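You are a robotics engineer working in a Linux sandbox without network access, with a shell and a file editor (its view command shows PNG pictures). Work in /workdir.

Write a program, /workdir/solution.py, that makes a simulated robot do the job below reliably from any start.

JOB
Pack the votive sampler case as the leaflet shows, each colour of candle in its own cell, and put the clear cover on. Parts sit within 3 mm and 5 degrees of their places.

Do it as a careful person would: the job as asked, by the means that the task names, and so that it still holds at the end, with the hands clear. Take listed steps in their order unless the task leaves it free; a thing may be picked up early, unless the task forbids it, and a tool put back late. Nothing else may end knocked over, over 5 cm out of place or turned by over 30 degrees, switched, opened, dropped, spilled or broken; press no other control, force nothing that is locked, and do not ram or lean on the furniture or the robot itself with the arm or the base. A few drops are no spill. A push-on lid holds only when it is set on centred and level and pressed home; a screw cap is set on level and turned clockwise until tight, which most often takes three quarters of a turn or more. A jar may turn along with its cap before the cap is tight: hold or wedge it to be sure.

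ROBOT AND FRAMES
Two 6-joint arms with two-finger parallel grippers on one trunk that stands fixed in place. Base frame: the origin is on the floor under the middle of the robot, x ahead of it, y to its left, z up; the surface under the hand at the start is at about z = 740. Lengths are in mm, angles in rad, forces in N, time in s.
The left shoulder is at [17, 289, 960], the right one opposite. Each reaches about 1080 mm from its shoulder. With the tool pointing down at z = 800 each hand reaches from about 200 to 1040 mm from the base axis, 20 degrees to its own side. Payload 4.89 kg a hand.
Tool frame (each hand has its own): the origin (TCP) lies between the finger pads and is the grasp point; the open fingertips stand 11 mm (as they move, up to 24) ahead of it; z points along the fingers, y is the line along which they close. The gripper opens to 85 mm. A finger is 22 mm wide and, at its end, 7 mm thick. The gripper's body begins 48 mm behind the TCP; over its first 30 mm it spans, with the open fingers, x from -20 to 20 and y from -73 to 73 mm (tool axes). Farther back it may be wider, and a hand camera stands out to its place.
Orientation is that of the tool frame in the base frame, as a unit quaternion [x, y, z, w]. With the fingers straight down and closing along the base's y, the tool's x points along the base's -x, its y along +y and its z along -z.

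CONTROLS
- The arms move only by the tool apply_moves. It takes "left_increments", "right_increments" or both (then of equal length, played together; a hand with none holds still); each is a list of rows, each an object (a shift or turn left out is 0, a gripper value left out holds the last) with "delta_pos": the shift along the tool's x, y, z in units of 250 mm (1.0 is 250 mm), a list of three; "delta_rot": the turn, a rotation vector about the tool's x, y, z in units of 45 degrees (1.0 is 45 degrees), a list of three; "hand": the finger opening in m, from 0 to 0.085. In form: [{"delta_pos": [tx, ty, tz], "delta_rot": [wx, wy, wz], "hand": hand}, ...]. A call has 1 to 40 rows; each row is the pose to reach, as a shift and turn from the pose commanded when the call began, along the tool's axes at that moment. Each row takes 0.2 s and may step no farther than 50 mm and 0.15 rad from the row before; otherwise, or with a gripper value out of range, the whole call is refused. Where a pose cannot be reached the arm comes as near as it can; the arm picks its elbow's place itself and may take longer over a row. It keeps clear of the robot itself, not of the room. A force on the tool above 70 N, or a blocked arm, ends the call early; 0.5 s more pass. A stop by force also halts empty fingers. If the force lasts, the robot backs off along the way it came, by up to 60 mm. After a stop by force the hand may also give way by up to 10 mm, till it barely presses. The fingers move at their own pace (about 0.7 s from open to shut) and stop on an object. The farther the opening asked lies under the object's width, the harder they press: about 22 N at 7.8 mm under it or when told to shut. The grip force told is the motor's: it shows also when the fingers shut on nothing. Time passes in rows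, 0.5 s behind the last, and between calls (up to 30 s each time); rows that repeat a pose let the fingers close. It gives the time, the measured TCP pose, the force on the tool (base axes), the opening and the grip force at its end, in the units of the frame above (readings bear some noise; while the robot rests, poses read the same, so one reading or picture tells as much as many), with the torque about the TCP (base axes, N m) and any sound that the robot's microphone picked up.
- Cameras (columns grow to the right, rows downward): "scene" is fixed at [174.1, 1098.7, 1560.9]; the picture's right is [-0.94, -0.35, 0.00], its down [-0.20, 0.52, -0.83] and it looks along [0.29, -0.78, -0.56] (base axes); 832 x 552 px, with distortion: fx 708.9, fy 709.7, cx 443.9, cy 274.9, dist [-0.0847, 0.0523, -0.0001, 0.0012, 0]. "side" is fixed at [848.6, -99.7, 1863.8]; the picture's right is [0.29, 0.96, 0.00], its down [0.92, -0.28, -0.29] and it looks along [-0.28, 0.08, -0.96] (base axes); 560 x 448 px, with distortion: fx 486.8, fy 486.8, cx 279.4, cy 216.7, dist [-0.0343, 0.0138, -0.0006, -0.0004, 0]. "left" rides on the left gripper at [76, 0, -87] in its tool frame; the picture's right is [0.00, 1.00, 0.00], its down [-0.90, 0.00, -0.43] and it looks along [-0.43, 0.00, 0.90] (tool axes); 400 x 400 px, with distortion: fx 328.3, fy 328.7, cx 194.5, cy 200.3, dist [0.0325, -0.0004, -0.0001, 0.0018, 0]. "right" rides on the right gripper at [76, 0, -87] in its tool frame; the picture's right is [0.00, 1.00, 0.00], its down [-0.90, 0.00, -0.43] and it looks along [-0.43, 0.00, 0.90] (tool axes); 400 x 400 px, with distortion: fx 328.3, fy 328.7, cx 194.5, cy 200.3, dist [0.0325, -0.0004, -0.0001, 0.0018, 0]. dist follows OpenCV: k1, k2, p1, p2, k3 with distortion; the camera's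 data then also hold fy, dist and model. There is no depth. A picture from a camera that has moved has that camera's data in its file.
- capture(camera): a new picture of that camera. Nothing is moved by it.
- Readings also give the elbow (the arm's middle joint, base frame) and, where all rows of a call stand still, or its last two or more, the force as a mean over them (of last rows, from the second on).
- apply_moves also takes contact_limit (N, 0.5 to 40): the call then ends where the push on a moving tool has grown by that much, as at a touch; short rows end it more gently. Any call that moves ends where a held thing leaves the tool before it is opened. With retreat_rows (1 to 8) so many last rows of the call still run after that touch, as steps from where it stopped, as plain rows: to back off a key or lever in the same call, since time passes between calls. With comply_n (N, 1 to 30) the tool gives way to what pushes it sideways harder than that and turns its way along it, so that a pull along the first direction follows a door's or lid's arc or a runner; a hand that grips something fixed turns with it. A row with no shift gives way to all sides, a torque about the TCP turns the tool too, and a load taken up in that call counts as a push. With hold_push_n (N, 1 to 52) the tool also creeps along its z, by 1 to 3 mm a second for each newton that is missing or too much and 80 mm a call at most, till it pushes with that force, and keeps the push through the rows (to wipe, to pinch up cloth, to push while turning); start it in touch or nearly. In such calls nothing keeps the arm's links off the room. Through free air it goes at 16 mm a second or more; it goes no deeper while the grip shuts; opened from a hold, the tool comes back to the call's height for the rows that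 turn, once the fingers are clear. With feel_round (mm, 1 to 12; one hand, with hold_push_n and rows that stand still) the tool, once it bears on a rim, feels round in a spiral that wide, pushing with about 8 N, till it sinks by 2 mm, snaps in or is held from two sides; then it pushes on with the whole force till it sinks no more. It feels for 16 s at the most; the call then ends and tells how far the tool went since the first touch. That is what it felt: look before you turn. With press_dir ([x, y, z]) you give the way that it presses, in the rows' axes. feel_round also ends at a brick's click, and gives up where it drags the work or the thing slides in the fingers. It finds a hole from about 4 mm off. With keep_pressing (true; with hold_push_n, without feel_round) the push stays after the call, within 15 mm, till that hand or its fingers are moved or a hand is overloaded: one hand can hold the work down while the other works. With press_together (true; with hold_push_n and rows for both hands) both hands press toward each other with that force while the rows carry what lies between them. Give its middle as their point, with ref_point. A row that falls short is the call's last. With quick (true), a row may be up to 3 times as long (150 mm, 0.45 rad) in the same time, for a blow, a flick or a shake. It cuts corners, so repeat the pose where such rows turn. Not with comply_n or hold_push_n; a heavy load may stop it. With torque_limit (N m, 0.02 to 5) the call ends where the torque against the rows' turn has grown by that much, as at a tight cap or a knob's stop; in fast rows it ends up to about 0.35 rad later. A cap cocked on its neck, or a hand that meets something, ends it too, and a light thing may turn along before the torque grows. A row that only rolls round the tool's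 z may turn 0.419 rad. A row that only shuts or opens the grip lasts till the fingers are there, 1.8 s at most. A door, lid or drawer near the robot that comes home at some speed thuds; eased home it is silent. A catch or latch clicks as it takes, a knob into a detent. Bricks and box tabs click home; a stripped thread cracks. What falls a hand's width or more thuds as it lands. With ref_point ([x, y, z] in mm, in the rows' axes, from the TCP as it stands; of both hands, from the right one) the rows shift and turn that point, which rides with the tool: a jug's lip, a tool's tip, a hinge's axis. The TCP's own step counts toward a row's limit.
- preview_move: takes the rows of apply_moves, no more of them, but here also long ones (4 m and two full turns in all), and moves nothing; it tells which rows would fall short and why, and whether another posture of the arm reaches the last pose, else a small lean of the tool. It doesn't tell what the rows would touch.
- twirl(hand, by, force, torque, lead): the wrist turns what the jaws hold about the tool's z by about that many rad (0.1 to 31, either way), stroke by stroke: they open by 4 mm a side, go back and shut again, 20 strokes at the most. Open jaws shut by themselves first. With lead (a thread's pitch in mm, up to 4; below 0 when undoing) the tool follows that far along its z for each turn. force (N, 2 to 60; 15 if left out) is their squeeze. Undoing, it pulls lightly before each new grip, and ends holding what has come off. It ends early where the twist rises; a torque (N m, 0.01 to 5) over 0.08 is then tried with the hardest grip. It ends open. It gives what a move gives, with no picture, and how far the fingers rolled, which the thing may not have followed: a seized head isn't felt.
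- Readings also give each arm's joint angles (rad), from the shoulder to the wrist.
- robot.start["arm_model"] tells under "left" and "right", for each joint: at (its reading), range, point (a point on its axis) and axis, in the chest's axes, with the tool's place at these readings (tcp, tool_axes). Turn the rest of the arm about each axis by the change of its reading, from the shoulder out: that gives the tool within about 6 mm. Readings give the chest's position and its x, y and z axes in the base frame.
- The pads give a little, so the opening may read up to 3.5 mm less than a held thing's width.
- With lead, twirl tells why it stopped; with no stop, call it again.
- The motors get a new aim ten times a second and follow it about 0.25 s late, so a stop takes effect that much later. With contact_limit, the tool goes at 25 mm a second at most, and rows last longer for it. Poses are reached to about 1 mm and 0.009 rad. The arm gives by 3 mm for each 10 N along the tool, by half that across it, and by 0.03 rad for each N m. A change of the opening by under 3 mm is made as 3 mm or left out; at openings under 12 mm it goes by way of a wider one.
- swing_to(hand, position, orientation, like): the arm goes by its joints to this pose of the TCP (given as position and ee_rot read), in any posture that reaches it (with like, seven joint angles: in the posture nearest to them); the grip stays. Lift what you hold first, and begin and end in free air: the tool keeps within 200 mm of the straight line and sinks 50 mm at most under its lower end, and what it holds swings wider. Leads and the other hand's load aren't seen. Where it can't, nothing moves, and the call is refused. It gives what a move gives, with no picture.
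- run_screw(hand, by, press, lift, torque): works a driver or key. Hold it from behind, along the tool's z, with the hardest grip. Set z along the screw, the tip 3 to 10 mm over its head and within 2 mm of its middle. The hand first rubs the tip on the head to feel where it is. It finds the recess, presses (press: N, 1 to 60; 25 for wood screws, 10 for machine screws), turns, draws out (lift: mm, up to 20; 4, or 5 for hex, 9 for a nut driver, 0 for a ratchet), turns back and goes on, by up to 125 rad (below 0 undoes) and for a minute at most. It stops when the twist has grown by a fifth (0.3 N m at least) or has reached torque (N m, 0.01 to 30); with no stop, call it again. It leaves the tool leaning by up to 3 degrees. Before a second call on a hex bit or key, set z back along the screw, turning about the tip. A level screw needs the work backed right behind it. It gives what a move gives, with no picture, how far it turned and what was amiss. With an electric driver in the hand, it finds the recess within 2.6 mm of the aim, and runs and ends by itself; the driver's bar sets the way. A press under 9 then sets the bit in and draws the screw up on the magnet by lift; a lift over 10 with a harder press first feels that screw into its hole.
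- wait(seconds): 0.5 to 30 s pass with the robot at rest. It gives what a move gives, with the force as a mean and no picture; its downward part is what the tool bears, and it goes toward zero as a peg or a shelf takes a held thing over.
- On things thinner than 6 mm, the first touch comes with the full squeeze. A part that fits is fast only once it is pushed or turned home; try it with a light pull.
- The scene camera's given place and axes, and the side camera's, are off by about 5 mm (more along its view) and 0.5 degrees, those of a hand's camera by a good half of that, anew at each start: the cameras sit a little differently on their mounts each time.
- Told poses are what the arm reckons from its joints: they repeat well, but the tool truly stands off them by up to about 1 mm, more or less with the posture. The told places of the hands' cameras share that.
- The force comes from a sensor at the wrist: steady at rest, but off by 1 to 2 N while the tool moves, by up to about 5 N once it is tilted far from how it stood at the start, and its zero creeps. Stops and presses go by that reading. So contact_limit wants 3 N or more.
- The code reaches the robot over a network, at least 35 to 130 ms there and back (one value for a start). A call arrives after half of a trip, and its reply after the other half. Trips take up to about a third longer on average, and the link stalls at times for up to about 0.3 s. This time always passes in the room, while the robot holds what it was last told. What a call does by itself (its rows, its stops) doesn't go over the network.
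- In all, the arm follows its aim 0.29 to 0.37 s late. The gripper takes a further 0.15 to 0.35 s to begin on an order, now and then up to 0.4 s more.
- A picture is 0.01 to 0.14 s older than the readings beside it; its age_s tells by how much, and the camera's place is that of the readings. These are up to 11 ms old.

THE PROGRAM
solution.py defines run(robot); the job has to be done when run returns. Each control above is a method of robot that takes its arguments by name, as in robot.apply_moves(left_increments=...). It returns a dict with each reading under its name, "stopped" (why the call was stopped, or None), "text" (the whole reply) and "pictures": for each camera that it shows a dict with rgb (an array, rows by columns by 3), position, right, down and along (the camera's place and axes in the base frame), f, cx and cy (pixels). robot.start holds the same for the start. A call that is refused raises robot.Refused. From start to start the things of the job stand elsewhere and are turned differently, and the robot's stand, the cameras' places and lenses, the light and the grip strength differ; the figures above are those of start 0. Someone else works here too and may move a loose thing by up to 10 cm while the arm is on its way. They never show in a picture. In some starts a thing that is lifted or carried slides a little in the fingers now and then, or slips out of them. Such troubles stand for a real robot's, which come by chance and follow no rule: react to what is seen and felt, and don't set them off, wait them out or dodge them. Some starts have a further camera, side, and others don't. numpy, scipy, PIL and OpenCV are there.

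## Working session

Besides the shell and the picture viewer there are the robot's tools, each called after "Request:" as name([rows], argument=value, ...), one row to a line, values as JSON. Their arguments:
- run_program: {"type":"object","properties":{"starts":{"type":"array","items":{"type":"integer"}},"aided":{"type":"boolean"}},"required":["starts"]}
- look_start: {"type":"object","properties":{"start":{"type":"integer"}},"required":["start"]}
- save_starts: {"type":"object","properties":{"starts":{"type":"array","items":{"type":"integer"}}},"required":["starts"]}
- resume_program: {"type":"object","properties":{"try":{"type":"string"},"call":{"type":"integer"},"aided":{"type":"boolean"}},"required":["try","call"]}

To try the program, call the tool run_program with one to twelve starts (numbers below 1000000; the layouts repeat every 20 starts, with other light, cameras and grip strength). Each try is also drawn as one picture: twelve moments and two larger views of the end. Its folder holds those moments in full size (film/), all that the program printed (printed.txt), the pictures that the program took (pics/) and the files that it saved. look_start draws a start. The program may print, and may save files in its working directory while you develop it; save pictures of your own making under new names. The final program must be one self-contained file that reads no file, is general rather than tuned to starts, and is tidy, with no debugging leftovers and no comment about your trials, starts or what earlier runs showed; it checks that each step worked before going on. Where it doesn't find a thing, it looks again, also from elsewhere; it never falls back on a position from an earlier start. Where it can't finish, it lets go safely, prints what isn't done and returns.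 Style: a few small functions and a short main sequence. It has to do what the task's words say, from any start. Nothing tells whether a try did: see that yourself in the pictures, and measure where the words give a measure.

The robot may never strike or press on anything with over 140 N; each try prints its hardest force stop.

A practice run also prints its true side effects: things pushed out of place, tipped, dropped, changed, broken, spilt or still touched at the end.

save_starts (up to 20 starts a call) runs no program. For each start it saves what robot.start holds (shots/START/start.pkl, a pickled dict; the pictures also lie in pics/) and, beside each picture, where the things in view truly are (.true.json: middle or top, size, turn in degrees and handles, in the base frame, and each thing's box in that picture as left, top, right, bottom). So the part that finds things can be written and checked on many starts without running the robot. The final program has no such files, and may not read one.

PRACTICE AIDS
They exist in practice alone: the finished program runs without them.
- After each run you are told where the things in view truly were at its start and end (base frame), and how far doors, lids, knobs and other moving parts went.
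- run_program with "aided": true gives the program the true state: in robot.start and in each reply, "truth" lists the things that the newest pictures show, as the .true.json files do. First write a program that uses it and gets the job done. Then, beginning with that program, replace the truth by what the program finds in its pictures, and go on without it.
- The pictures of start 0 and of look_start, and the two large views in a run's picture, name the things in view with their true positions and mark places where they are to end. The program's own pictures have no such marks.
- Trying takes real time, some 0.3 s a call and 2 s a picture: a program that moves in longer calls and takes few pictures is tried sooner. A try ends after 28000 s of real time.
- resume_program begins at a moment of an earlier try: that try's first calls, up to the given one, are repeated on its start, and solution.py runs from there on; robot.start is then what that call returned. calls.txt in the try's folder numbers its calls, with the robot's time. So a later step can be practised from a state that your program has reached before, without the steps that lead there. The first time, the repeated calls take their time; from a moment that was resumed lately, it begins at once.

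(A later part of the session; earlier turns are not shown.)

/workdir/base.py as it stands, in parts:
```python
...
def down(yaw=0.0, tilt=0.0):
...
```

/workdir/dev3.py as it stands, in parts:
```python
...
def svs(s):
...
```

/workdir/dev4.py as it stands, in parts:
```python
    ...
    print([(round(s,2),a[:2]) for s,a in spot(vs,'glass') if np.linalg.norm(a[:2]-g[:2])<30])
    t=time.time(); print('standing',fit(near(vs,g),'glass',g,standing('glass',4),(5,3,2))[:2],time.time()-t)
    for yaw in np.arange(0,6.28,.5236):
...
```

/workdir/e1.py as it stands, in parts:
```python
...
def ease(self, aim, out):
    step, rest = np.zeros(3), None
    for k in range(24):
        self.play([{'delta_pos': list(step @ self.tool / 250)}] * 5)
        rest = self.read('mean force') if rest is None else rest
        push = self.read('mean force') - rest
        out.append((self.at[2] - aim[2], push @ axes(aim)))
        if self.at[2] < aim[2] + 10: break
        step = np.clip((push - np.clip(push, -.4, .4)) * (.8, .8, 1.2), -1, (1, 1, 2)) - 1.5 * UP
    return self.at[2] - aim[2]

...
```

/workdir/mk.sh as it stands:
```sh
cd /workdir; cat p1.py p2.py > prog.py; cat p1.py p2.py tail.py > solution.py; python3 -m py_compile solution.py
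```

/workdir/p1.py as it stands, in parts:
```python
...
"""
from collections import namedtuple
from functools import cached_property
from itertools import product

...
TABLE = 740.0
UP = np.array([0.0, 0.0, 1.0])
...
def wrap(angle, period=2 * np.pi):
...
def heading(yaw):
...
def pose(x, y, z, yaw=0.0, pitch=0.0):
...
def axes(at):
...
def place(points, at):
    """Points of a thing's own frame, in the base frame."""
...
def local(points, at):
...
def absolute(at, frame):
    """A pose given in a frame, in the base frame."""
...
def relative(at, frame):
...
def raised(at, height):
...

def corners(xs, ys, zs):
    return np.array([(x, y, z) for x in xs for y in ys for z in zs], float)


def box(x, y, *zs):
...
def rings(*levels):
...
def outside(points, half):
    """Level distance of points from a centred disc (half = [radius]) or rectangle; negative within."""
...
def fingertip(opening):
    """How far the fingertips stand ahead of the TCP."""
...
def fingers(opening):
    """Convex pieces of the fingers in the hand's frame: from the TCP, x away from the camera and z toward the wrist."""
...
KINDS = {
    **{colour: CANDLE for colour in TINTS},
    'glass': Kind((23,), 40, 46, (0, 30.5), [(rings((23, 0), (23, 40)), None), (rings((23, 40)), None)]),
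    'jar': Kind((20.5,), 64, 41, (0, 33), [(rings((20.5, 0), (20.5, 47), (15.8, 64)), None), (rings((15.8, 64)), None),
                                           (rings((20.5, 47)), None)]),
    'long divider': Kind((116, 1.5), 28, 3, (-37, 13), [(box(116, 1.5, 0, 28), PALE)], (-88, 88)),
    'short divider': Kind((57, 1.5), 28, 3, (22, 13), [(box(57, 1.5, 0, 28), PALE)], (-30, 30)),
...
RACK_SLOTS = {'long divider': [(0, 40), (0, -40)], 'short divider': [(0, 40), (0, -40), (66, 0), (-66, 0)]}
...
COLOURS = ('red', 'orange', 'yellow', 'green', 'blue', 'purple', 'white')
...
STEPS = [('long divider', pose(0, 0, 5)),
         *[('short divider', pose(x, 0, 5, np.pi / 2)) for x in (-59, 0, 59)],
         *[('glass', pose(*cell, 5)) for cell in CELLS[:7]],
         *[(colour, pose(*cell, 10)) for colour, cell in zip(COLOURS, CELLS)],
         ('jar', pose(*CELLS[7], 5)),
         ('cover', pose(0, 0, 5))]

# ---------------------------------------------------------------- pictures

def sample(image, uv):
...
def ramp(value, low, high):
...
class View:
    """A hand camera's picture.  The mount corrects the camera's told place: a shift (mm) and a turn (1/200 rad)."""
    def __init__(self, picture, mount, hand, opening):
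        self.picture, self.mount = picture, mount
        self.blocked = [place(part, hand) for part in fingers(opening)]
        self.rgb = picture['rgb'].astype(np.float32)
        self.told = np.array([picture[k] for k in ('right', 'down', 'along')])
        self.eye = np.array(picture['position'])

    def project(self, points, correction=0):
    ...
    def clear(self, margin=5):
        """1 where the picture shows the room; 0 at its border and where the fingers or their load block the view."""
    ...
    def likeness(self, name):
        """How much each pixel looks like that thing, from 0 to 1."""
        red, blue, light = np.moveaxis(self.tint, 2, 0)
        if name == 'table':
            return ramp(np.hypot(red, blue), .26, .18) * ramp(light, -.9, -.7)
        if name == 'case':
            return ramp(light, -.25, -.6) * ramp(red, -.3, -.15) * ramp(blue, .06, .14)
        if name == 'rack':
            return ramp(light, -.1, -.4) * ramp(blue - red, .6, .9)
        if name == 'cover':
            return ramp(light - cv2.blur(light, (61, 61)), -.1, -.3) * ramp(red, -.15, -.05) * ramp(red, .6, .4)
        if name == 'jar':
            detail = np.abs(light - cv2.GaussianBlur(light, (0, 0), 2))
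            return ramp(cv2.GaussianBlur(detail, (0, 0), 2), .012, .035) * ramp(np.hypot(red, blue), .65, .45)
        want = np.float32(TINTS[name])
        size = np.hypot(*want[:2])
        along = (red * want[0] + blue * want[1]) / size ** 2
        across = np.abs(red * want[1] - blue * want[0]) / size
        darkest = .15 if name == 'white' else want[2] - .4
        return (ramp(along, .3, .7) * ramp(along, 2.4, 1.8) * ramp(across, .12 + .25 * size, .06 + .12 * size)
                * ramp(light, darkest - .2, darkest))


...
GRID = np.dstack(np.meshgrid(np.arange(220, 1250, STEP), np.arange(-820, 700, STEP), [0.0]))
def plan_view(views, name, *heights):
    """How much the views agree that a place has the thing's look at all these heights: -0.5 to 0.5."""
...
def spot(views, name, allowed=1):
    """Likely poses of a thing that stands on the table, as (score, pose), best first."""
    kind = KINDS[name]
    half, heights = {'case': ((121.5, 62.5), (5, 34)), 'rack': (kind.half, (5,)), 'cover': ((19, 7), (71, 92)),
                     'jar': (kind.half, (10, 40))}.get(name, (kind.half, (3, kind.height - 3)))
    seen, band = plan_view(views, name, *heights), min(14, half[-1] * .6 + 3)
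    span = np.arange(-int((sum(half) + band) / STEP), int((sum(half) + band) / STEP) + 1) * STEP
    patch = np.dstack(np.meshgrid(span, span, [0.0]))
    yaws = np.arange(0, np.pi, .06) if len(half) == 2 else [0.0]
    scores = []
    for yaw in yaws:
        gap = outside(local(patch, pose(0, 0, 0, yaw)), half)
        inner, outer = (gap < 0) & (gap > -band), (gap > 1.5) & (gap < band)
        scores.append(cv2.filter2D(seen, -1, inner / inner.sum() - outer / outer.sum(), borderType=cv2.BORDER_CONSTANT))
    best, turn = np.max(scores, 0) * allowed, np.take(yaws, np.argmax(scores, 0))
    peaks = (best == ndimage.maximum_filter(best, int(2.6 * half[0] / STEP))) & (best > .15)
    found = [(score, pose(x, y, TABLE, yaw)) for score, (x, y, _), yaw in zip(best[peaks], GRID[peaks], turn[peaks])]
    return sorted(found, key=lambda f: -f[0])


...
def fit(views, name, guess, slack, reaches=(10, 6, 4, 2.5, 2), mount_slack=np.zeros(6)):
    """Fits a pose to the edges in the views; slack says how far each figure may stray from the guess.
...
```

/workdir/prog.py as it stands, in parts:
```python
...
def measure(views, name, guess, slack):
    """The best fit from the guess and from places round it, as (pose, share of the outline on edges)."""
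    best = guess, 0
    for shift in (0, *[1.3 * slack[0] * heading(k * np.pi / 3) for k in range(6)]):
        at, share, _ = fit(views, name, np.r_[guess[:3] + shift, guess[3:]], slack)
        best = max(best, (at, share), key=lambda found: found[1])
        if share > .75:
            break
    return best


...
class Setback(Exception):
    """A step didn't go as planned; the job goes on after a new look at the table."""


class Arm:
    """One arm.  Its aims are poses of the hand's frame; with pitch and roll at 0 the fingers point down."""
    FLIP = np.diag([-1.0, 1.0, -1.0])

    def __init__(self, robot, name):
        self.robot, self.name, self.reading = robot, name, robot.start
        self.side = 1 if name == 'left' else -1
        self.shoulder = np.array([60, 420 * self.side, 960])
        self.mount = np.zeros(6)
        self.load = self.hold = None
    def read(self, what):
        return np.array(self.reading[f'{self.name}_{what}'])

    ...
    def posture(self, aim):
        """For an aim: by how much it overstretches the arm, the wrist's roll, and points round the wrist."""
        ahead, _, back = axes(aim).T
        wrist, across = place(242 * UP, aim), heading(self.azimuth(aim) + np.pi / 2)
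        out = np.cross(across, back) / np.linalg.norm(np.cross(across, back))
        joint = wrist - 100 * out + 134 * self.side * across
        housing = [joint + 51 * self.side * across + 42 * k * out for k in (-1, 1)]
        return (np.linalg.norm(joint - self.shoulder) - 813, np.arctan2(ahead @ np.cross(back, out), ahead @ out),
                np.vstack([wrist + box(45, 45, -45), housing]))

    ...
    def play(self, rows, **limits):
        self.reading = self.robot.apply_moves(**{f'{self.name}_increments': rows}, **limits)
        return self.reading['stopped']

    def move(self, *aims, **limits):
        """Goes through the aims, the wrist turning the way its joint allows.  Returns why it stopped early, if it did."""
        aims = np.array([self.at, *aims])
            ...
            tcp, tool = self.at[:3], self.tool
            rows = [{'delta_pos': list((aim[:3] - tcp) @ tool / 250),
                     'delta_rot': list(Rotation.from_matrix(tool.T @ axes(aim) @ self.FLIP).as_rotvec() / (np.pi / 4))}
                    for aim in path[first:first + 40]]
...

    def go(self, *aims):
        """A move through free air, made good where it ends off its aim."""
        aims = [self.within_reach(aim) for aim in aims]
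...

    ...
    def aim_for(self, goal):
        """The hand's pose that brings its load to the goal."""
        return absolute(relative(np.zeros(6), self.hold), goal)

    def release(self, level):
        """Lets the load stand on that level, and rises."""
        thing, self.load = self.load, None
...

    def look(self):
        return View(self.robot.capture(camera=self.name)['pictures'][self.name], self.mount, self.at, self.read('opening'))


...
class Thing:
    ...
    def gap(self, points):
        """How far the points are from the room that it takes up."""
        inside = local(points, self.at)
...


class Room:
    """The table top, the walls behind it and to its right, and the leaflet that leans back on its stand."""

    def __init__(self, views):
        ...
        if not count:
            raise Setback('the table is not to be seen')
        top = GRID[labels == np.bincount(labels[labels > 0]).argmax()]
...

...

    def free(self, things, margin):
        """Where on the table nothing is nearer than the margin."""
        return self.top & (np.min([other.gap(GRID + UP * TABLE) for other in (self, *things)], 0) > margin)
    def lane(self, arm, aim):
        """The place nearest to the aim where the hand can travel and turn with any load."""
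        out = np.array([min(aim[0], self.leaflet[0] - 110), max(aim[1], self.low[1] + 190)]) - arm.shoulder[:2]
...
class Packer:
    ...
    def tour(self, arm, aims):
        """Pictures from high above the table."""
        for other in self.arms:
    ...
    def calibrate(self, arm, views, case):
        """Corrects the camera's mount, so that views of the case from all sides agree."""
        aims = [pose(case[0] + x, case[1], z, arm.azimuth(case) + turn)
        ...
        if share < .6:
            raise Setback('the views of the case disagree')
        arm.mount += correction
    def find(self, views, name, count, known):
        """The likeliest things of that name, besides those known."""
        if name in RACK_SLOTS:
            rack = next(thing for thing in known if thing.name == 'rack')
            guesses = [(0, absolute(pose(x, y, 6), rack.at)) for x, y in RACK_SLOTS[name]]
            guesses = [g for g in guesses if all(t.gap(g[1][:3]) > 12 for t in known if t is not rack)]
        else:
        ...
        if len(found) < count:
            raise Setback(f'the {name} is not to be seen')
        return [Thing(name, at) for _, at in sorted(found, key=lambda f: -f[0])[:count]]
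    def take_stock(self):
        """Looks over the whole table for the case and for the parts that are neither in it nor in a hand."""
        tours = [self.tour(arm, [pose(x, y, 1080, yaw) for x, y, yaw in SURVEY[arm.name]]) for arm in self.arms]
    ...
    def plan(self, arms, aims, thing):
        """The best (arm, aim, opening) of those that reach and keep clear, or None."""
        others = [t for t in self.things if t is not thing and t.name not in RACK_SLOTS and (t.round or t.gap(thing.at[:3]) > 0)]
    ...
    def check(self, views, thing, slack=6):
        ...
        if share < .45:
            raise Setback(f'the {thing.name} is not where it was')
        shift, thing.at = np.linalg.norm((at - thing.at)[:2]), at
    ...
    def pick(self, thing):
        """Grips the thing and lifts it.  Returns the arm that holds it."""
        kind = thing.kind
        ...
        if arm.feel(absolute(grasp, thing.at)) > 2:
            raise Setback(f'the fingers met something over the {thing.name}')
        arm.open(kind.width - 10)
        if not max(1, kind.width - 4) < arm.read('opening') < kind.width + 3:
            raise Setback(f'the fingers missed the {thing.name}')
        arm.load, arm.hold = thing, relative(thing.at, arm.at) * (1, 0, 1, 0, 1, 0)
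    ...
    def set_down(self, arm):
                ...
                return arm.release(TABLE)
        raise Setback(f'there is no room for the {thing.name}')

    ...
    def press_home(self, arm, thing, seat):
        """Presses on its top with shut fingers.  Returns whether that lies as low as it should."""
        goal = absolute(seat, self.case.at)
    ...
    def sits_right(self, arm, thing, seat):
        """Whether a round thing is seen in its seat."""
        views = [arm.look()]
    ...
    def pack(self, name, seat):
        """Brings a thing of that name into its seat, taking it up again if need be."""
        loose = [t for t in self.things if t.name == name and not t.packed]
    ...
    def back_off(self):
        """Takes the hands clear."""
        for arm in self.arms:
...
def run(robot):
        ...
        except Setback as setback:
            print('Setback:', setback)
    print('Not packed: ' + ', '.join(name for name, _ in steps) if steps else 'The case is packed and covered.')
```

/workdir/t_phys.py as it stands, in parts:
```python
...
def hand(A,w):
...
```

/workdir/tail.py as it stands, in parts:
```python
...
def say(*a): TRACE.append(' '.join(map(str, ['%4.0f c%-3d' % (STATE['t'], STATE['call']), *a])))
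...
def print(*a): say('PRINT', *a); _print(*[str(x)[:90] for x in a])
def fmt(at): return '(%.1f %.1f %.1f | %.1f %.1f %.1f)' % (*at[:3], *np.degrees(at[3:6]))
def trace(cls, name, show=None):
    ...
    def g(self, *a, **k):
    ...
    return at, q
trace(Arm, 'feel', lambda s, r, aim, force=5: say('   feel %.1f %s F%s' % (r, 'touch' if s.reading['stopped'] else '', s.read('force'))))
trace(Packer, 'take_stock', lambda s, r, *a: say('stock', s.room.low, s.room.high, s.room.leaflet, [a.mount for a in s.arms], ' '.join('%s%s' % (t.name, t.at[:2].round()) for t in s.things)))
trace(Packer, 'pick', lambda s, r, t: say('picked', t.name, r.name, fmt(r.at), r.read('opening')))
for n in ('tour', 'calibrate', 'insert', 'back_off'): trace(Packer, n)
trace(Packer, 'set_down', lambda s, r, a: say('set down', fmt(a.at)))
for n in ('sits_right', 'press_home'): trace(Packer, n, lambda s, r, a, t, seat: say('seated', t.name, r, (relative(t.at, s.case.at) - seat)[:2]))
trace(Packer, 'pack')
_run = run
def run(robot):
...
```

```bash
cd /workdir && cp p1.py p1_v2.py && cp p2.py p2_v2.py && python3 - <<'E'
s=open('p1.py').read()
def rep(a,b):
    global s
    assert s.count(a)==1,a
    s=s.replace(a,b)
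rep('''from collections import namedtuple
''','''from collections import namedtuple
from contextlib import suppress
''')
rep('''def corners(xs''','''def backed(at, distance):
    """The pose moved along its own z."""
    return absolute(pose(0, 0, distance), at)


def tilt(at):
    return np.arccos(np.cos(at[4]) * np.cos(at[5]))


def corners(xs''')
rep('''[(rings((20.5, 0), (20.5, 47), (15.8, 64)), None), (rings((15.8, 64)), None),
                                           (rings((20.5, 47)), None)]),''','''[(rings((20.5, 0), (20.5, 47), (15.8, 64)), None),
                                           (rings((20.5, 47), (15.8, 64)), None), (rings((15.8, 64)), None)]),''')
rep('''        if name == 'jar':
''','''        if name in RACK_SLOTS:
            return ramp(light, -.1, .35) * ramp(np.hypot(red + .06, blue - .04), .2, .1)
        if name == 'jar':
''')
rep('''    """Likely poses of a thing that stands on the table, as (score, pose), best first."""''','''    """Likely places of a thing on the table (of a divider: lying flat), as (score, pose), best first."""''')
rep('''                     'jar': (kind.half, (10, 40))}.get''','''                     'jar': (kind.half, (10, 40)), 'long divider': ((116, 14), (5,)),
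                     'short divider': ((57, 14), (5,))}.get''')
rep("(best > .15)","(best > .1)")
open('p1.py','w').write(s)
E
cat > p2.py <<'E'


def sliding(slack):
    """The slack of a thing that rests on a known level."""
    return slack, slack, 0, .008 * slack, 0, 0


def measure(views, name, guess, slack):
    """The best fit from the guess and from places round it, as (pose, share of the outline on edges)."""
    best = guess, 0
    for shift in (0, *[1.3 * slack[0] * heading(k * np.pi / 3) for k in range(6)]):
        at, share, _ = fit(views, name, np.r_[guess[:3] + shift, guess[3:]], slack)
        best = max(best, (at, share), key=lambda found: found[1])
        if share > .75:
            break
    return best


def nearest(views, at):
    """The views that show a place best."""
    def remoteness(view):
        return np.linalg.norm(view.eye + (100, 0, 0) - at[:3]) - 500 * sample(view.clear(), view.project(at[None, :3]))[0]

    return sorted(views, key=remoteness)[:4]


def fallen(views, name, near, allowed):
    """How a thing rests that doesn't stand properly: upright or on its side, and level or propped on something."""
    kind = KINDS[name]
    if name in RACK_SLOTS:
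        places = [at + pose(0, 0, 0, turn) for _, at in spot(views, name, allowed)[:4] for turn in (0, np.pi)]
    else:
        places = [near + pose(0, 0, 0, k * np.pi / 6) for k in range(12) if len(kind.half) == 1]
    guesses = [near] + [backed(at + (0, 0, kind.half[-1], 0, 0, np.pi / 2), -kind.height / 2) for at in places]
    found = []
    for guess, (slack, doubt) in product(guesses, (((8, 8, 0, .2, 0, 0), 0), ((12, 12, 10, .1, .2, .2), .15))):
        at, share, _ = fit(nearest(views, guess), name, guess, slack, (8, 5, 3, 2))
        found.append((share - doubt, at))
    return max(found, key=lambda f: f[0])[1]


# ---------------------------------------------------------------- the arms

HOVER = 75


class Setback(Exception):
    """A step didn't go as planned; the job goes on after a new look at the table."""


class Arm:
    """One arm.  Its aims are poses of the hand's frame; with pitch and roll at 0 the fingers point down."""
    FLIP = np.diag([-1.0, 1.0, -1.0])

    def __init__(self, robot, name):
        self.robot, self.name, self.reading = robot, name, robot.start
        self.side = 1 if name == 'left' else -1
        self.shoulder = np.array([60, 420 * self.side, 960])
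        self.mount = np.zeros(6)
        self.load = self.hold = None

    def read(self, what):
        return np.array(self.reading[f'{self.name}_{what}'])

    @property
    def tool(self):
        return Rotation.from_quat(self.read('ee_rot')).as_matrix()

    @property
    def at(self):
        return np.r_[self.read('position'), Rotation.from_matrix(self.tool @ self.FLIP).as_euler('ZYX')]

    def azimuth(self, aim):
        x, y, _ = place(242 * UP, aim) - self.shoulder
        return np.arctan2(y, x) + self.side * np.arcsin(min(1, 134 / np.hypot(x, y)))

    def posture(self, aim):
        """For an aim: by how much it overstretches the arm, the wrist's roll, and points round the wrist."""
        ahead, _, back = axes(aim).T
        wrist, across = place(242 * UP, aim), heading(self.azimuth(aim) + np.pi / 2)
        out = np.cross(across, back) / np.linalg.norm(np.cross(across, back))
        joint = wrist - 100 * out + 134 * self.side * across
        housing = [joint + 51 * self.side * across + 42 * k * out for k in (-1, 1)]
        return (np.linalg.norm(joint - self.shoulder) - 813, np.arctan2(ahead @ np.cross(back, out), ahead @ out),
                np.vstack([wrist + box(45, 45, -45), housing]))

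    def within_reach(self, aim):
        return np.r_[aim[:3] - max(0, self.posture(aim)[0]) * heading(self.azimuth(aim)), aim[3:]]

    def play(self, rows, **limits):
        self.reading = self.robot.apply_moves(**{f'{self.name}_increments': rows}, **limits)
        return self.reading['stopped']

    def move(self, *aims, **limits):
        """Goes through the aims, the wrist turning the way its joint allows.  Returns why it stopped early, if it did."""
        aims = np.array([self.at, *aims])
        aims[:, 3] = [self.azimuth(aim) + wrap(aim[3] - self.azimuth(aim)) for aim in aims]
        path = []
        for a, b in zip(aims, aims[1:]):
            count = 1 + int(max(np.linalg.norm((b - a)[:3]) / (8 if limits else 45), np.abs(b - a)[3:].sum() / .14))
            path += list(np.linspace(a, b, count + 1)[1:])
        path += path[-1:] * 2
        for first in range(0, len(path), 40):
            tcp, tool = self.at[:3], self.tool
            rows = [{'delta_pos': list((aim[:3] - tcp) @ tool / 250),
                     'delta_rot': list(Rotation.from_matrix(tool.T @ axes(aim) @ self.FLIP).as_rotvec() / (np.pi / 4))}
                    for aim in path[first:first + 40]]
            if stopped := self.play(rows, **limits):
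                return stopped

    def go(self, *aims):
        """A move through free air, made good where it ends off its aim."""
        aims = [self.within_reach(aim) for aim in aims]
        stopped = self.move(*aims)
        if not stopped and np.linalg.norm((self.at - aims[-1])[:3]) > .7:
            stopped = self.move(aims[-1])
        if stopped:
            raise Setback(f'the {self.name} arm {stopped}')

    def feel(self, aim, force=5, beyond=0):
        """Goes slowly to the aim, or on beyond it, till it touches.  Returns how far short of the aim it is then."""
        self.move(raised(aim, -beyond), contact_limit=force)
        return local(self.at[:3], aim)[2]

    def ease(self, height):
        """Comes down to that height in short steps, and gives way to whatever pushes the load aside."""
        self.play([{}] * 5)
        rest = self.read('mean force')
        for _ in range(30):
            push = self.read('mean force') - rest
            step = .5 * heading(np.arctan2(push[1], push[0])) if push[2] > 1 else -1.5 * UP
            if self.at[2] < height or self.play([{'delta_pos': list(step @ self.tool / 250)}] * 5):
                return

    def open(self, opening):
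        self.play([{'hand': max(0, opening) / 1000}] * 3)

    def spans(self, width):
        return max(1, width - 5) < self.read('opening') < width + 3

    def grip(self, thing, at, width):
        """Shuts the fingers on a thing at that pose.  They centre it and square it up if it stands along them."""
        self.open(width - 10)
        if not self.spans(width):
            raise Setback(f'the fingers missed the {thing.name}')
        hold = relative(at, self.at)
        self.load, self.hold = thing, hold if tilt(hold) > 1 else hold * (1, 0, 1, 0, 1, 0)

    def aim_for(self, goal):
        """The hand's pose that brings its load to the goal."""
        return absolute(relative(np.zeros(6), self.hold), goal)

    def release(self, level):
        """Lets the load stand on that level, and rises."""
        thing, self.load = self.load, None
        x, y, _, yaw, _, _ = absolute(self.hold, self.at)
        self.open(thing.width + 9)
        thing.at = pose(x, y, level, yaw)
        self.go(raised(self.at, HOVER))

    def look(self):
        view = View(self.robot.capture(camera=self.name)['pictures'][self.name], self.mount, self.at, self.read('opening'))
        return view

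    def look_past_load(self):
        """A picture of the room.  It also tells how the load sits between the fingers, where it may have slid."""
        view, thing, guess = self.look(), self.load, absolute(self.hold, self.at)
        slack = (2, 1, 0, 0, 0, 0) if thing.name in RACK_SLOTS else (.1, .1, 0, 0, 0, 0)
        at, share = measure([view], thing.name, guess, slack)
        if thing.round:
            slid, slid_share = measure([view], thing.name, guess, (4, 4, 6, 0, .1, 0))
            at, share = (slid, slid_share) if slid_share > max(share + .3, .6) else (at, share)
        if share > .5:
            self.hold = relative(at, self.at) * (1, 1, 1, 0, 1, 0)
        view.blocked.append(place(thing.kind.outlines[0][0], absolute(self.hold, self.at)))
        return view


# ---------------------------------------------------------------- the room

class Thing:
    def __init__(self, name, at):
        self.name, self.kind, self.at = name, KINDS[name], at
        self.round = len(self.kind.half) == 1
        self.packed = False

    @property
    def middle(self):
        return place(self.kind.height / 2 * UP, self.at)

    @property
    def lying(self):
        return tilt(self.at) > 1

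    @property
    def width(self):
        return self.kind.height if self.lying and not self.round else self.kind.width

    def gap(self, points):
        """How far the points are from the room that it takes up."""
        inside, height = local(points, self.at), self.kind.height
        return np.maximum(outside(inside, self.kind.half), np.abs(inside[..., 2] - height / 2) - height / 2)

    def grasps(self):
        """Hand poses for gripping it; an upright round thing may be taken from any side, also with the hand leaning."""
        (along, height), ahead = self.kind.grip, fingertip(self.width)
        if self.lying:
            tips = absolute(np.array([-1.3 * along, -min(8, self.kind.half[-1]), 14, 0, 0, -np.pi / 2]), self.at)
            return [absolute(pose(0, 0, ahead, turn + self.round * np.pi / 2), tips) for turn in (0, np.pi)]
        turns, leans = (24, (0, .25, .45, .6)) if self.round else (2, (0,))
        return [backed(absolute(pose(*along * heading(turn)[:2], height - 10 * lean, turn, -lean), self.at), ahead)
                for turn, lean in product(np.arange(turns) * 2 * np.pi / turns, leans)]


class Room:
    """The table top, the walls behind it and to its right, and the leaflet that leans back on its stand."""

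    def __init__(self, views):
        wood = plan_view(views, 'table', 0)
        labels, count = ndimage.label(ndimage.binary_opening(wood > .3, np.ones((9, 9))))
        if not count:
            raise Setback('the table is not to be seen')
        top = GRID[labels == np.bincount(labels[labels > 0]).argmax()]
        self.low, self.high = top.min(0), top.max(0)
        self.top = ((GRID >= self.low) & (GRID <= self.high)).all(2)
        paper = ndimage.uniform_filter(np.where(self.top, wood, 0), (141, 65))
        self.leaflet = GRID[np.unravel_index(paper.argmin(), paper.shape)] + (-98, 0, TABLE)

    def gap(self, points):
        x, y, z = np.moveaxis(points - self.leaflet, -1, 0)
        return np.min([np.max([.53 * z - .85 * x, np.abs(y) - 212, z - 270], 0),
                       self.high[0] + 8 - points[..., 0], points[..., 1] - self.low[1] + 8], 0)

    def free(self, things, margin):
        """Where on the table nothing is nearer than the margin."""
        return self.top & (np.min([other.gap(GRID + UP * TABLE) for other in (self, *things)], 0) > margin)

    def lane(self, arm, aim):
        """The place nearest to the aim where the hand can travel and turn with any load."""
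        out = np.array([min(aim[0], self.leaflet[0] - 110), max(aim[1], self.low[1] + 190)]) - arm.shoulder[:2]
        return np.r_[arm.shoulder[:2] + out * min(1, 860 / np.linalg.norm(out)), max(aim[2], 935), aim[3:]]


# ---------------------------------------------------------------- the job

BODY = np.vstack([box(20, 73, 48), corners((-100, -75, -50), (-22, 0, 22), (62,))])
SURVEY = {'left': [(380, 470, 0), (650, 480, 0), (780, 260, 0), (520, 300, 0), (620, 90, 0), (360, 140, 0)],
          'right': [(380, -340, -.9), (650, -340, -.7), (780, -260, 0), (520, -280, 0), (620, -90, 0), (360, -140, 0)]}


class Packer:
    def __init__(self, robot):
        self.arms = [Arm(robot, 'left'), Arm(robot, 'right')]
        self.room = self.case = None
        self.things = []

    def other(self, arm):
        return self.arms[arm is self.arms[0]]

    def park(self, arm):
        rest = pose(340, 370 * arm.side, 1060)
        if np.linalg.norm((arm.at - rest)[:3]) > 5:
            arm.go(*[self.room.lane(arm, arm.at)] if self.room else [], rest)

    def travel(self, arm, aim):
        self.park(self.other(arm))
        near = np.linalg.norm((arm.at - aim)[:2]) < 25 and abs(wrap(arm.at[3] - aim[3])) < .2
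        arm.go(*[] if near else [self.room.lane(arm, arm.at), self.room.lane(arm, aim)], aim)

    def tour(self, arm, aims):
        """Pictures from high above the table."""
        self.park(self.other(arm))
        if not arm.load:
            arm.open(85)
        views = []
        for aim in aims:
            arm.go(aim)
            views.append(arm.look())
            if arm.load:
                views[-1].blocked.append(place(arm.load.kind.outlines[0][0], absolute(arm.hold, arm.at)))
        return views

    def calibrate(self, arm, views, case):
        """Corrects the camera's mount, so that views of the case from all sides agree."""
        aims = [pose(case[0] + x, case[1], z, arm.azimuth(case) + turn)
                for x, z, turn in ((0, 980, 0), (0, 935, 1.5), (40, 1020, -1.5), (0, 950, -2.8))]
        _, share, correction = fit(views + self.tour(arm, aims), 'case', case, sliding(10), (14, 8, 5, 3, 2, 2),
                                   mount_slack=(3, 3, 3, 1.2, 1.2, 1.2))
        if share < .6:
            raise Setback('the views of the case disagree')
        arm.mount += correction

    def find(self, views, name, count, known):
        """The likeliest things of that name, besides those known."""
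        if name in RACK_SLOTS:
            rack = next(thing for thing in known if thing.name == 'rack')
            known = [thing for thing in known if thing is not rack]
            guesses = [(0, absolute(pose(x, y, 6), rack.at)) for x, y in RACK_SLOTS[name]]
            guesses = [g for g in guesses if all(thing.gap(g[1][:3]) > 12 for thing in known)]
        else:
            guesses = spot(views, name, self.room.free(known, 10))[:count + 2]
        found = []
        for score, guess in guesses:
            at, share, _ = fit(nearest(views, guess), name, guess, sliding(4), (5, 3, 2))
            found.append((score + share, share, at))
        if len(found) < count:
            raise Setback(f'the {name} is not to be seen')
        things = []
        for _, share, at in sorted(found, key=lambda f: -f[0])[:count]:
            doubtful = share < .62 and KINDS[name].width
            things.append(Thing(name, fallen(views, name, at, self.room.free(known + things, 3)) if doubtful else at))
        return things

    def take_stock(self):
        """Looks over the whole table for the case and for the parts that are neither in it nor in a hand."""
        tours = [self.tour(arm, [pose(x, y, 1080, yaw) for x, y, yaw in SURVEY[arm.name]]) for arm in self.arms]
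        views = sum(tours, [])
        self.room = Room(views)
        case, = self.find(views, 'case', 1, [])
        for arm, own in list(zip(self.arms, tours))[::-1]:
            if not arm.mount.any():
                self.calibrate(arm, own, case.at)
        front = self.case.at[3] if self.case else -np.pi / 2
        case.at[3] = front + wrap(case.at[3] - front, np.pi)
        held = [arm.load for arm in self.arms if arm.load]
        inside = [t for t in self.things if t not in (self.case, *held) and self.case.gap(t.at[:3]) < 0]
        for thing in inside:
            thing.at = absolute(relative(thing.at, self.case.at), case.at)
        self.case, self.things = case, [case, *inside]
        for name in ('rack', *RACK_SLOTS, 'cover', *COLOURS, 'glass', 'jar'):
            if count := ['rack', *(name for name, _ in STEPS)].count(name) - sum(t.name == name for t in self.things + held):
                self.things += self.find(views, name, count, self.things)

    def plan(self, arms, aims, thing):
        """The best (arm, aim, opening) of those that reach and keep clear, or None."""
        others = [t for t in self.things if t is not thing and t.name not in RACK_SLOTS and (t.round or t.gap(thing.middle) > 0)]
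        options = []
        for arm, aim, opening in product(arms, aims, thing.width + np.array((20, 9))):
            _, roll, wrist = arm.posture(aim)
            if abs(roll) < 2.85 and arm.posture(raised(aim, 25))[0] < 0:
                points = np.vstack([place(np.vstack([*fingers(opening)[:4], BODY]), aim), wrist])
                gap = min(other.gap(points).min() for other in (self.room, *others))
                cost = (60 * abs(aim[4]) - min(gap, 12) - .6 * opening + abs(wrap(aim[3] - arm.azimuth(aim)))
                        + np.linalg.norm(aim[:3] - arm.shoulder) / 100)
                options += [(cost, arm, aim, opening)] * bool(gap > 1)
        return min(options, key=lambda option: option[0])[1:] if options else None

    def check(self, views, thing, slack=6):
        """Measures a resting thing anew."""
        at, share = measure(views, thing.name, thing.at, sliding(slack))
        if share < .48:
            raise Setback(f'the {thing.name} is not where it was')
        thing.at = at

    def drag_clear(self, thing):
        """Draws a flat divider away from whatever it lies against, under a fingertip."""
        others = [self.room] + [t for t in self.things if t is not thing]
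        shift = max((heading(thing.at[3] + np.pi / 2) * k for k in (-25, 25)),
                    key=lambda shift: min(t.gap(thing.middle + shift) for t in others))
        arm = min(self.arms, key=lambda arm: arm.posture(thing.at * (1, 1, 1, 0, 0, 0))[0])
        aim = pose(*thing.middle + UP * fingertip(0), wrap(thing.at[3] + np.pi / 2, np.pi))
        self.travel(arm, raised(aim, HOVER))
        arm.open(0)
        if arm.feel(aim, beyond=5) < 6:
            arm.move(arm.at + pose(*shift), hold_push_n=6)

    def pick(self, thing):
        """Grips the thing and lifts it.  Returns the arm that holds it."""
        choice = self.plan(self.arms, thing.grasps(), thing)
        if not choice:
            if thing.lying and not thing.round:
                self.drag_clear(thing)
            raise Setback(f'there is no way to grip the {thing.name}')
        arm, aim, opening = choice
        if not thing.lying:
            thing.at = absolute(pose(0, 0, 0, relative(aim, thing.at)[3]), thing.at)
        grasp = relative(aim, thing.at)
        top = local(thing.kind.outlines[0][0], grasp)[:, 2].max() + fingertip(thing.width)
        self.travel(arm, backed(aim, HOVER))
        arm.open(opening)
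        for slack, distance in ((6, top + 16), (3, top + 10)):
            self.check([arm.look()], thing, slack)
            arm.go(backed(absolute(grasp, thing.at), distance))
        if arm.feel(absolute(grasp, thing.at), beyond=3 * thing.lying) > 2:
            raise Setback(f'the fingers met something over the {thing.name}')
        arm.grip(thing, thing.at, thing.width)
        arm.go(raised(arm.at, 30), raised(arm.at, HOVER))
        return arm

    def hand_over(self, giver):
        """Holds out a thing that lay on its side, half upright, for the other hand to take by its top."""
        thing, taker, kind = giver.load, self.other(giver), giver.load.kind
        grasp = pose(kind.grip[0], 0, kind.grip[1] + fingertip(kind.width), thing.round * np.pi / 2)
        meetings = [np.array([500, 0, 920, yaw + (giver.side < 0) * np.pi, 0, np.pi / 4]) for yaw in np.linspace(-.6, .6, 7)]
        meeting = min(meetings, key=lambda at: max(2, abs(giver.posture(giver.aim_for(at))[1]),
                                                   abs(taker.posture(absolute(grasp, at))[1])) + abs(np.sin(at[3])) / 9)
        self.travel(giver, giver.aim_for(meeting))
        at = absolute(giver.hold, giver.at) @ np.eye(6)
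        aim = absolute(grasp, at)
        taker.open(kind.width + 20)
        taker.go(backed(aim, 160), backed(aim, 30))
        try:
            if taker.feel(aim) > 2:
                raise Setback(f'the fingers met something over the {thing.name}')
            taker.grip(thing, absolute(pose(0, 0, 0, grasp[3]), at), kind.width)
            giver.load = None
            giver.open(thing.width + 20)
            thing.at = pose(*thing.at[:2], TABLE)
        finally:
            idle = taker if giver.load else giver
            idle.open(idle.read('opening') + 5 if idle is taker else thing.width + 20)
            idle.go(backed(idle.at, HOVER))
        return taker

    def free_place(self, arm):
        """A hand's pose that stands its load on a free part of the table, where it can be gripped again from above."""
        thing = Thing(arm.load.name, None)
        free = self.room.free([t for t in self.things if t is not arm.load], thing.kind.half[0] + 10)
        easy = (arm.at[:3] + arm.shoulder + (500, -200 * arm.side, 0)) / 2
        places = GRID[::8, ::8][ndimage.binary_erosion(free, iterations=12)[::8, ::8]]
        for x, y, _ in sorted(places, key=lambda xyz: np.linalg.norm((xyz - easy)[:2])):
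            thing.at = pose(x, y, TABLE)
            again = self.plan([arm], thing.grasps(), thing)
            choice = self.plan([arm], [arm.aim_for(pose(x, y, TABLE, yaw)) for yaw in np.arange(-3, 3, .25)], thing)
            if choice and again and tilt(again[1]) < .1:
                return choice[1]
        raise Setback(f'there is no room for the {thing.name}')

    def set_down(self, arm, aim):
        self.travel(arm, raised(aim, HOVER))
        arm.feel(aim, beyond=10)
        arm.release(TABLE)

    def square_up(self, arm, seat):
        """Presses a held divider on the case's wall.  That levels it between the fingers and tells how high it sits."""
        wall = pose(0, 60, 34, seat[3]) if arm.load.name == 'long divider' else pose(119, 0, 34, seat[3])
        aim = arm.aim_for(absolute(wall, self.case.at))
        arm.go(raised(aim, 45))
        arm.hold[2] -= arm.feel(aim, 12, beyond=15)
        arm.go(raised(arm.at, 15))

    def insert(self, arm, seat):
        """Lowers the load into its seat, round things with the fingers in the cell's corners.  Lets go if it went in."""
        thing, case = arm.load, self.case
        seats = [seat + pose(0, 0, 0, k * np.pi / 4) for k in ((1, 3, 5, 7) if thing.round else (0, 4))]
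        seat = min(seats, key=lambda s: abs(wrap(s[3] + case.at[3] - arm.azimuth(case.at))))

        def over(height):
            return raised(arm.aim_for(absolute(seat, case.at)), height)

        yaw = seat[3] + case.at[3]
        self.travel(arm, pose(*case.at[:2] - 40 * heading(yaw)[:2], 945, yaw))
        views = [arm.look_past_load()]
        self.check(views, case)
        if thing.name in RACK_SLOTS:
            self.square_up(arm, seat)
        arm.go(over(44 if thing.name in RACK_SLOTS else HOVER))
        arm.feel(over(42))
        self.check(views + [arm.look_past_load()], case, 1.5)
        if thing.name in RACK_SLOTS:
            arm.go(over(32))
            arm.ease(over(10)[2])
        elif np.linalg.norm((arm.at - over(0))[:2]) > .4:
            arm.go(over(arm.at[2] - over(0)[2]))
        if arm.feel(over(0), beyond=8) < 8 and arm.spans(thing.width):
            arm.release(case.at[2] + seat[2])
        else:
            arm.go(raised(arm.at, HOVER))

    def press_home(self, arm, thing, seat):
        """Presses on its top with shut fingers.  Returns whether that lies as low as it should."""
        goal = absolute(seat, self.case.at)
        arm.open(0)
        for _ in range(2):
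            heights = []
            for x in thing.kind.presses:
                top = pose(*place((x, 0, thing.kind.height + fingertip(0)), goal), arm.at[3])
                arm.go(raised(top, 36))
                heights.append(arm.feel(top, 12, beyond=6))
                arm.go(raised(top, 36))
            if np.abs(heights).max() < 2.5:
                return True
        return False

    def sits_right(self, arm, thing, seat):
        """Whether a round thing is seen in its seat."""
        self.check([arm.look()], thing, 2)
        return np.linalg.norm((relative(thing.at, self.case.at) - seat)[:2]) < 2

    def pack(self, name, seat):
        """Brings a thing of that name into its seat, taking it up again if need be."""
        arm = next((arm for arm in self.arms if arm.load), None)
        loose = [t for t in self.things if t.name == name and not t.packed]
        thing = arm.load if arm else min(loose, key=lambda t: self.case.gap(t.at[:3]))
        for _ in range(5):
            if not (arm and arm.load):
                arm = self.pick(thing)
            if thing.lying:
                arm = self.hand_over(arm)
            if name in RACK_SLOTS or max(tilt(arm.hold), tilt(thing.at)) < .12:
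                self.insert(arm, seat)
            if not arm.load:
                thing.packed = (self.sits_right if thing.round else self.press_home)(arm, thing, seat)
            elif not arm.spans(thing.width):
                raise Setback(f'the {name} has slipped out')
            elif name not in RACK_SLOTS:
                self.set_down(arm, self.free_place(arm))
            if thing not in self.things:
                self.things.append(thing)
            if thing.packed:
                return
        raise Setback(f'the {name} does not go into its seat')

    def back_off(self):
        """Takes the hands clear."""
        for arm in self.arms:
            if arm.load and not arm.spans(arm.load.width):
                arm.load = None
            if arm.at[2] < 860:
                if not arm.load:
                    arm.open(min(85, arm.read('opening') + 8))
                arm.go(raised(arm.at, HOVER))
            self.park(arm)

    def give_up(self):
        """Puts back what is still held."""
        self.back_off()
        for arm in self.arms:
            if arm.load:
                self.set_down(arm, arm.aim_for(arm.load.at))
        self.back_off()


def run(robot):
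    packer, steps = Packer(robot), list(STEPS)
    for _ in range(10):
        try:
            packer.back_off()
            if not steps:
                return print('The case is packed and covered.')
            packer.take_stock()
            while steps:
                packer.pack(*steps[0])
                steps.pop(0)
        except (Setback, robot.Refused) as setback:
            print('Setback:', setback)
    with suppress(Setback, robot.Refused):
        packer.give_up()
    print('Not packed:', ', '.join(name for name, _ in steps) or 'nothing')
E
python3 - <<'E'
s=open('tail.py').read()
s=s.replace("trace(Arm, 'feel', lambda s, r, aim, force=5:","trace(Arm, 'ease', lambda s, r, h: say('   ease %.1f' % (s.at[2] - h)))\ntrace(Packer, 'hand_over', lambda s, r, a: say('handed over', r.name, fmt(r.at), r.read('opening')))\ntrace(Packer, 'drag_clear', lambda s, r, t: say('dragged', t.name))\ntrace(Arm, 'feel', lambda s, r, *a, **k:")
s=s.replace("lambda s, r, a: say('set down'","lambda s, r, a, aim: say('set down'")
s=s.replace("'%s%s' % (t.name, t.at[:2].round()) for t in s.things","'%s%s' % (t.name, t.at[:2].round() if tilt(t.at) < .01 else fmt(t.at)) for t in s.things if not t.packed")
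s=s.replace("s.room.low, s.room.high, s.room.leaflet, [a.mount for a in s.arms], ","")
s=s.replace("_run = run","""_fallen = fallen
def fallen(views, name, near, allowed):
    at = _fallen(views, name, near, allowed); say('   fallen?', name, fmt(near), '->', fmt(at)); return at
_run = run""")
open('tail.py','w').write(s)
E
cat > drop.py <<'E'

# ======== recovery practice: lets chosen parts fall once
import random
def practice(robot, names):
    global run
    rng = random.Random(float(robot.start['left_position'][0]) + float(robot.start['pictures']['left']['rgb'].mean()))
    todo = set(names)
    _pack, _pick = Packer.pack, Packer.pick
    seen = set()
    def pack(self, name, seat):
        if name in KEEP and name not in seen:
            _pack(self, name, seat); seen.add(name)
    def pick(self, thing):
        arm = _pick(self, thing)
        if thing.name in todo and tilt(arm.hold) < .1:
            todo.remove(thing.name)
            if thing.round:
                arm.go(raised(arm.at, -35) + np.array([0, 0, 0, 0, rng.uniform(.75, .9), 0]))
            elif thing.name == 'cover':
                arm.go(arm.at + pose(*(self.case.at - arm.at)[:2] * rng.uniform(.25, .5), 0, rng.uniform(-.3, .3)))
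            else:
                arm.go(absolute(pose(rng.uniform(-8, 8), rng.uniform(-12, 12), rng.uniform(-30, 0), rng.uniform(-.1, .1), rng.uniform(-.2, .2)), arm.at))
            arm.open(thing.width + 25); arm.load = None; arm.go(raised(arm.at, 40))
            raise Setback('practice drop of the ' + thing.name)
        return arm
    Packer.pack, Packer.pick = pack, pick
_run2 = run
def run(robot):
    practice(robot, DROP); _run2(robot)
E
sed -i 's/standing(/sliding(/' dev4.py; sh mk.sh; cat t_plan.py
```

```text
from dev3 import *
import time,sys
W=pickle.load(open('worlds.pkl','rb')); OUT={}
for s in map(int,sys.argv[1:]):
    vs=svs(s); t0=time.time(); P=Packer(Fake); P.room=Room(vs); names=[n for n,_ in STEPS]
    for name in ('case','rack', *RACK_SLOTS, 'cover', *COLOURS, 'glass', 'jar'):
        P.find(vs,name,['case','rack',*names].count(name))
    T=json.load(open(f'shots/{s}/pics/000_scene.true.json'))['things']
    e=[min(np.hypot(*(t.at[:2]-q['centre'][:2])) for t in P.things) for q in T]
    e2=[min(np.hypot(*(t.at[:2]-at[:2])) for t in P.things if t.name==n) for n,at in W[s]['things']]
    o='%d err %.1f vs old %.1f t %.1f:'%(s,max(e),max(e2),time.time()-t0); t0=time.time()
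    P.case=P.things[0]
    for name in names:
        thing=min((t for t in P.things if t.name == name), key=lambda t: np.linalg.norm((t.at - P.case.at)[:2]))
        c=P.plan(P.arms,list(P.grasps(thing)),thing,thing.kind.width+20)
        if not c: o+=' %s NONE%s'%(name,thing.at[:2].round())
        elif abs(c[1][4])>.1: o+=' %s(%s %d,%d y%.1f l%.2f)'%(name,c[0].name[0],*c[1][:2],c[1][3],c[1][4])
        P.things.remove(thing)
    print(o,'%.1f'%(time.time()-t0),flush=True)
```

```bash
cd /workdir && python3 - <<'E'
s=open('p2.py').read()
def rep(a,b):
    global s
    assert s.count(a)==1,a
    s=s.replace(a,b)
rep('''        view = View(self.robot.capture(camera=self.name)['pictures'][self.name], self.mount, self.at, self.read('opening'))
        return view
''','''        return View(self.robot.capture(camera=self.name)['pictures'][self.name], self.mount, self.at, self.read('opening'))
''')
rep("self.case, self.things = case, [case, *inside]","self.case, self.things = case, [case, *inside, *held]")
rep("for t in self.things + held)","for t in self.things)")
rep('''            if thing not in self.things:
                self.things.append(thing)
''','')
rep(" @ np.eye(6)","")
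rep('''        try:
            if taker.feel(aim) > 2:
                raise Setback(f'the fingers met something over the {thing.name}')
            taker.grip(thing, absolute(pose(0, 0, 0, grasp[3]), at), kind.width)
            giver.load = None
            giver.open(thing.width + 20)
            thing.at = pose(*thing.at[:2], TABLE)
        finally:
            idle = taker if giver.load else giver
            idle.open(idle.read('opening') + 5 if idle is taker else thing.width + 20)
            idle.go(backed(idle.at, HOVER))
        return taker
''','''        if taker.feel(aim) > 2:
            raise Setback(f'the fingers met something over the {thing.name}')
        taker.grip(thing, absolute(pose(0, 0, 0, grasp[3]), at), kind.width)
        giver.open(thing.width + 20)
        giver.load, thing.at = None, pose(*thing.at[:2], TABLE)
        giver.go(backed(giver.at, HOVER))
        return taker
''')
rep('''        thing = Thing(arm.load.name, None)
        free = self.room.free([t for t in self.things if t is not arm.load]''','''        thing = arm.load
        free = self.room.free([t for t in self.things if t is not thing]''')
rep('''        arm.go(over(44 if thing.name in RACK_SLOTS else HOVER))
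        arm.feel(over(42))
        self.check(views + [arm.look_past_load()], case, 1.5)
        if thing.name in RACK_SLOTS:
            arm.go(over(32))
            arm.ease(over(10)[2])
        elif np.linalg.norm((arm.at - over(0))[:2]) > .4:
            arm.go(over(arm.at[2] - over(0)[2]))
        if arm.feel(over(0), beyond=8) < 8 and arm.spans(thing.width):
            arm.release(case.at[2] + seat[2])
        else:
            arm.go(raised(arm.at, HOVER))
''','''        arm.go(over(HOVER))
        if arm.feel(over(44)) < 2:
            self.check(views + [arm.look_past_load()], case, 1.5)
            arm.go(over(38))
            if thing.name in RACK_SLOTS:
                arm.ease(over(10)[2])
            if arm.feel(over(0), beyond=8) < 8 and arm.spans(thing.width):
                return arm.release(TABLE + seat[2])
        arm.go(raised(arm.at, HOVER))
''')
rep('''        for arm in self.arms:
            if arm.load and not arm.spans(arm.load.width):
                arm.load = None
            if arm.at[2] < 860:
                if not arm.load:
                    arm.open(min(85, arm.read('opening') + 8))
                arm.go(raised(arm.at, HOVER))
            self.park(arm)
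''','''        for arm in sorted(self.arms, key=lambda arm: bool(arm.load)):
            if arm.load and not arm.spans(arm.load.width):
                arm.load = None
            if arm.at[2] < 1000:
                if not arm.load:
                    arm.open(min(85, arm.read('opening') + 12))
                arm.go(backed(arm.at, HOVER))
            self.park(arm)
''')
rep("for _ in range(30):\n            push","for _ in range(36):\n            push")
open('p2.py','w').write(s)
E
cat > t_plan.py <<'E'
from dev3 import *
import time,sys
W=pickle.load(open('worlds.pkl','rb'))
_f=prog.fallen; calls=[]
def f(views,name,near,allowed):
    at=_f(views,name,near,allowed); calls.append('%s%s'%(name,'' if tilt(at)<.01 else ' TILT %.2f'%tilt(at))); return at
prog.fallen=f
for s in map(int,sys.argv[1:]):
    vs=svs(s); t0=time.time(); P=Packer(Fake); P.room=Room(vs); names=[n for n,_ in STEPS]; calls.clear()
    for name in ('case','rack', *RACK_SLOTS, 'cover', *COLOURS, 'glass', 'jar'):
        P.things+=P.find(vs,name,['case','rack',*names].count(name),P.things)
    e2=[min(np.hypot(*(t.at[:2]-at[:2])) for t in P.things if t.name==n) for n,at in W[s]['things']]
    o='%d vs old %.1f t %.1f %s:'%(s,max(e2),time.time()-t0,calls); t0=time.time()
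    P.case=P.things[0]
    for name in names:
        thing=min((t for t in P.things if t.name == name), key=lambda t: np.linalg.norm((t.at - P.case.at)[:2]))
        c=P.plan(P.arms,thing.grasps(),thing)
        if not c: o+=' %s NONE%s'%(name,thing.at[:2].round())
        elif abs(c[1][4])>.1: o+=' %s(%s l%.2f)'%(name,c[0].name[0],c[1][4])
        P.things.remove(thing)
    print(o,'%.1f'%(time.time()-t0),flush=True)
E
sh mk.sh; export OMP_NUM_THREADS=1; (python3 t_plan.py 0 1 2 3 4 5 6 7 8 9 > /tmp/a.txt 2>&1 &) ; python3 t_plan.py 10 11 12 13 14 15 16 17 18 19 > /tmp/b.txt 2>&1; sleep 8; cat /tmp/a.txt /tmp/b.txt
```

```text
0 vs old 7.0 t 8.1 ['short divider TILT 1.57']: glass(l l-0.25) 2.4
1 vs old 9.3 t 8.2 ['jar']: jar(r l-0.25) 2.6
2 vs old 4.8 t 6.3 []: yellow(r l-0.25) 2.5
3 vs old 3.8 t 6.3 []: purple(r l-0.25) 2.4
4 vs old 7.2 t 8.0 ['jar']: orange(r l-0.25) 2.4
5 vs old 6.4 t 6.2 []: red(r l-0.45) 2.4
6 vs old 4.5 t 6.4 []: blue(r l-0.25) jar(r l-0.45) 2.8
7 vs old 5.3 t 6.8 []: white(r l-0.25) 2.3
8 vs old 4.5 t 7.4 ['short divider TILT 0.03']: 2.5
9 vs old 632.2 t 6.3 []: glass(l l-0.25) green(r l-0.25) 2.4
10 vs old 5.7 t 7.4 ['long divider']: green(r l-0.45) 2.3
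11 vs old 6.2 t 6.2 []: red(r l-0.25) 2.4
12 vs old 7.7 t 8.2 ['jar']: 2.6
13 vs old 5.9 t 6.3 []: white(r l-0.25) 2.4
14 vs old 774.8 t 6.3 []: glass(l l-0.25) white(r l-0.45) 2.3
15 vs old 3.5 t 6.2 []: white(r l-0.25) 2.5
16 vs old 22.1 t 9.4 ['white TILT 1.57', 'glass TILT 1.57']: glass(l l-0.25) 2.4
17 vs old 654.7 t 6.8 []: glass(l l-0.25) white(r l-0.25) 2.2
18 vs old 747.6 t 7.6 ['long divider']: red(r l-0.25) white(r l-0.45) 2.4
19 vs old 3.8 t 6.4 []: glass(l l-0.45) jar(r l-0.25) 2.2
```

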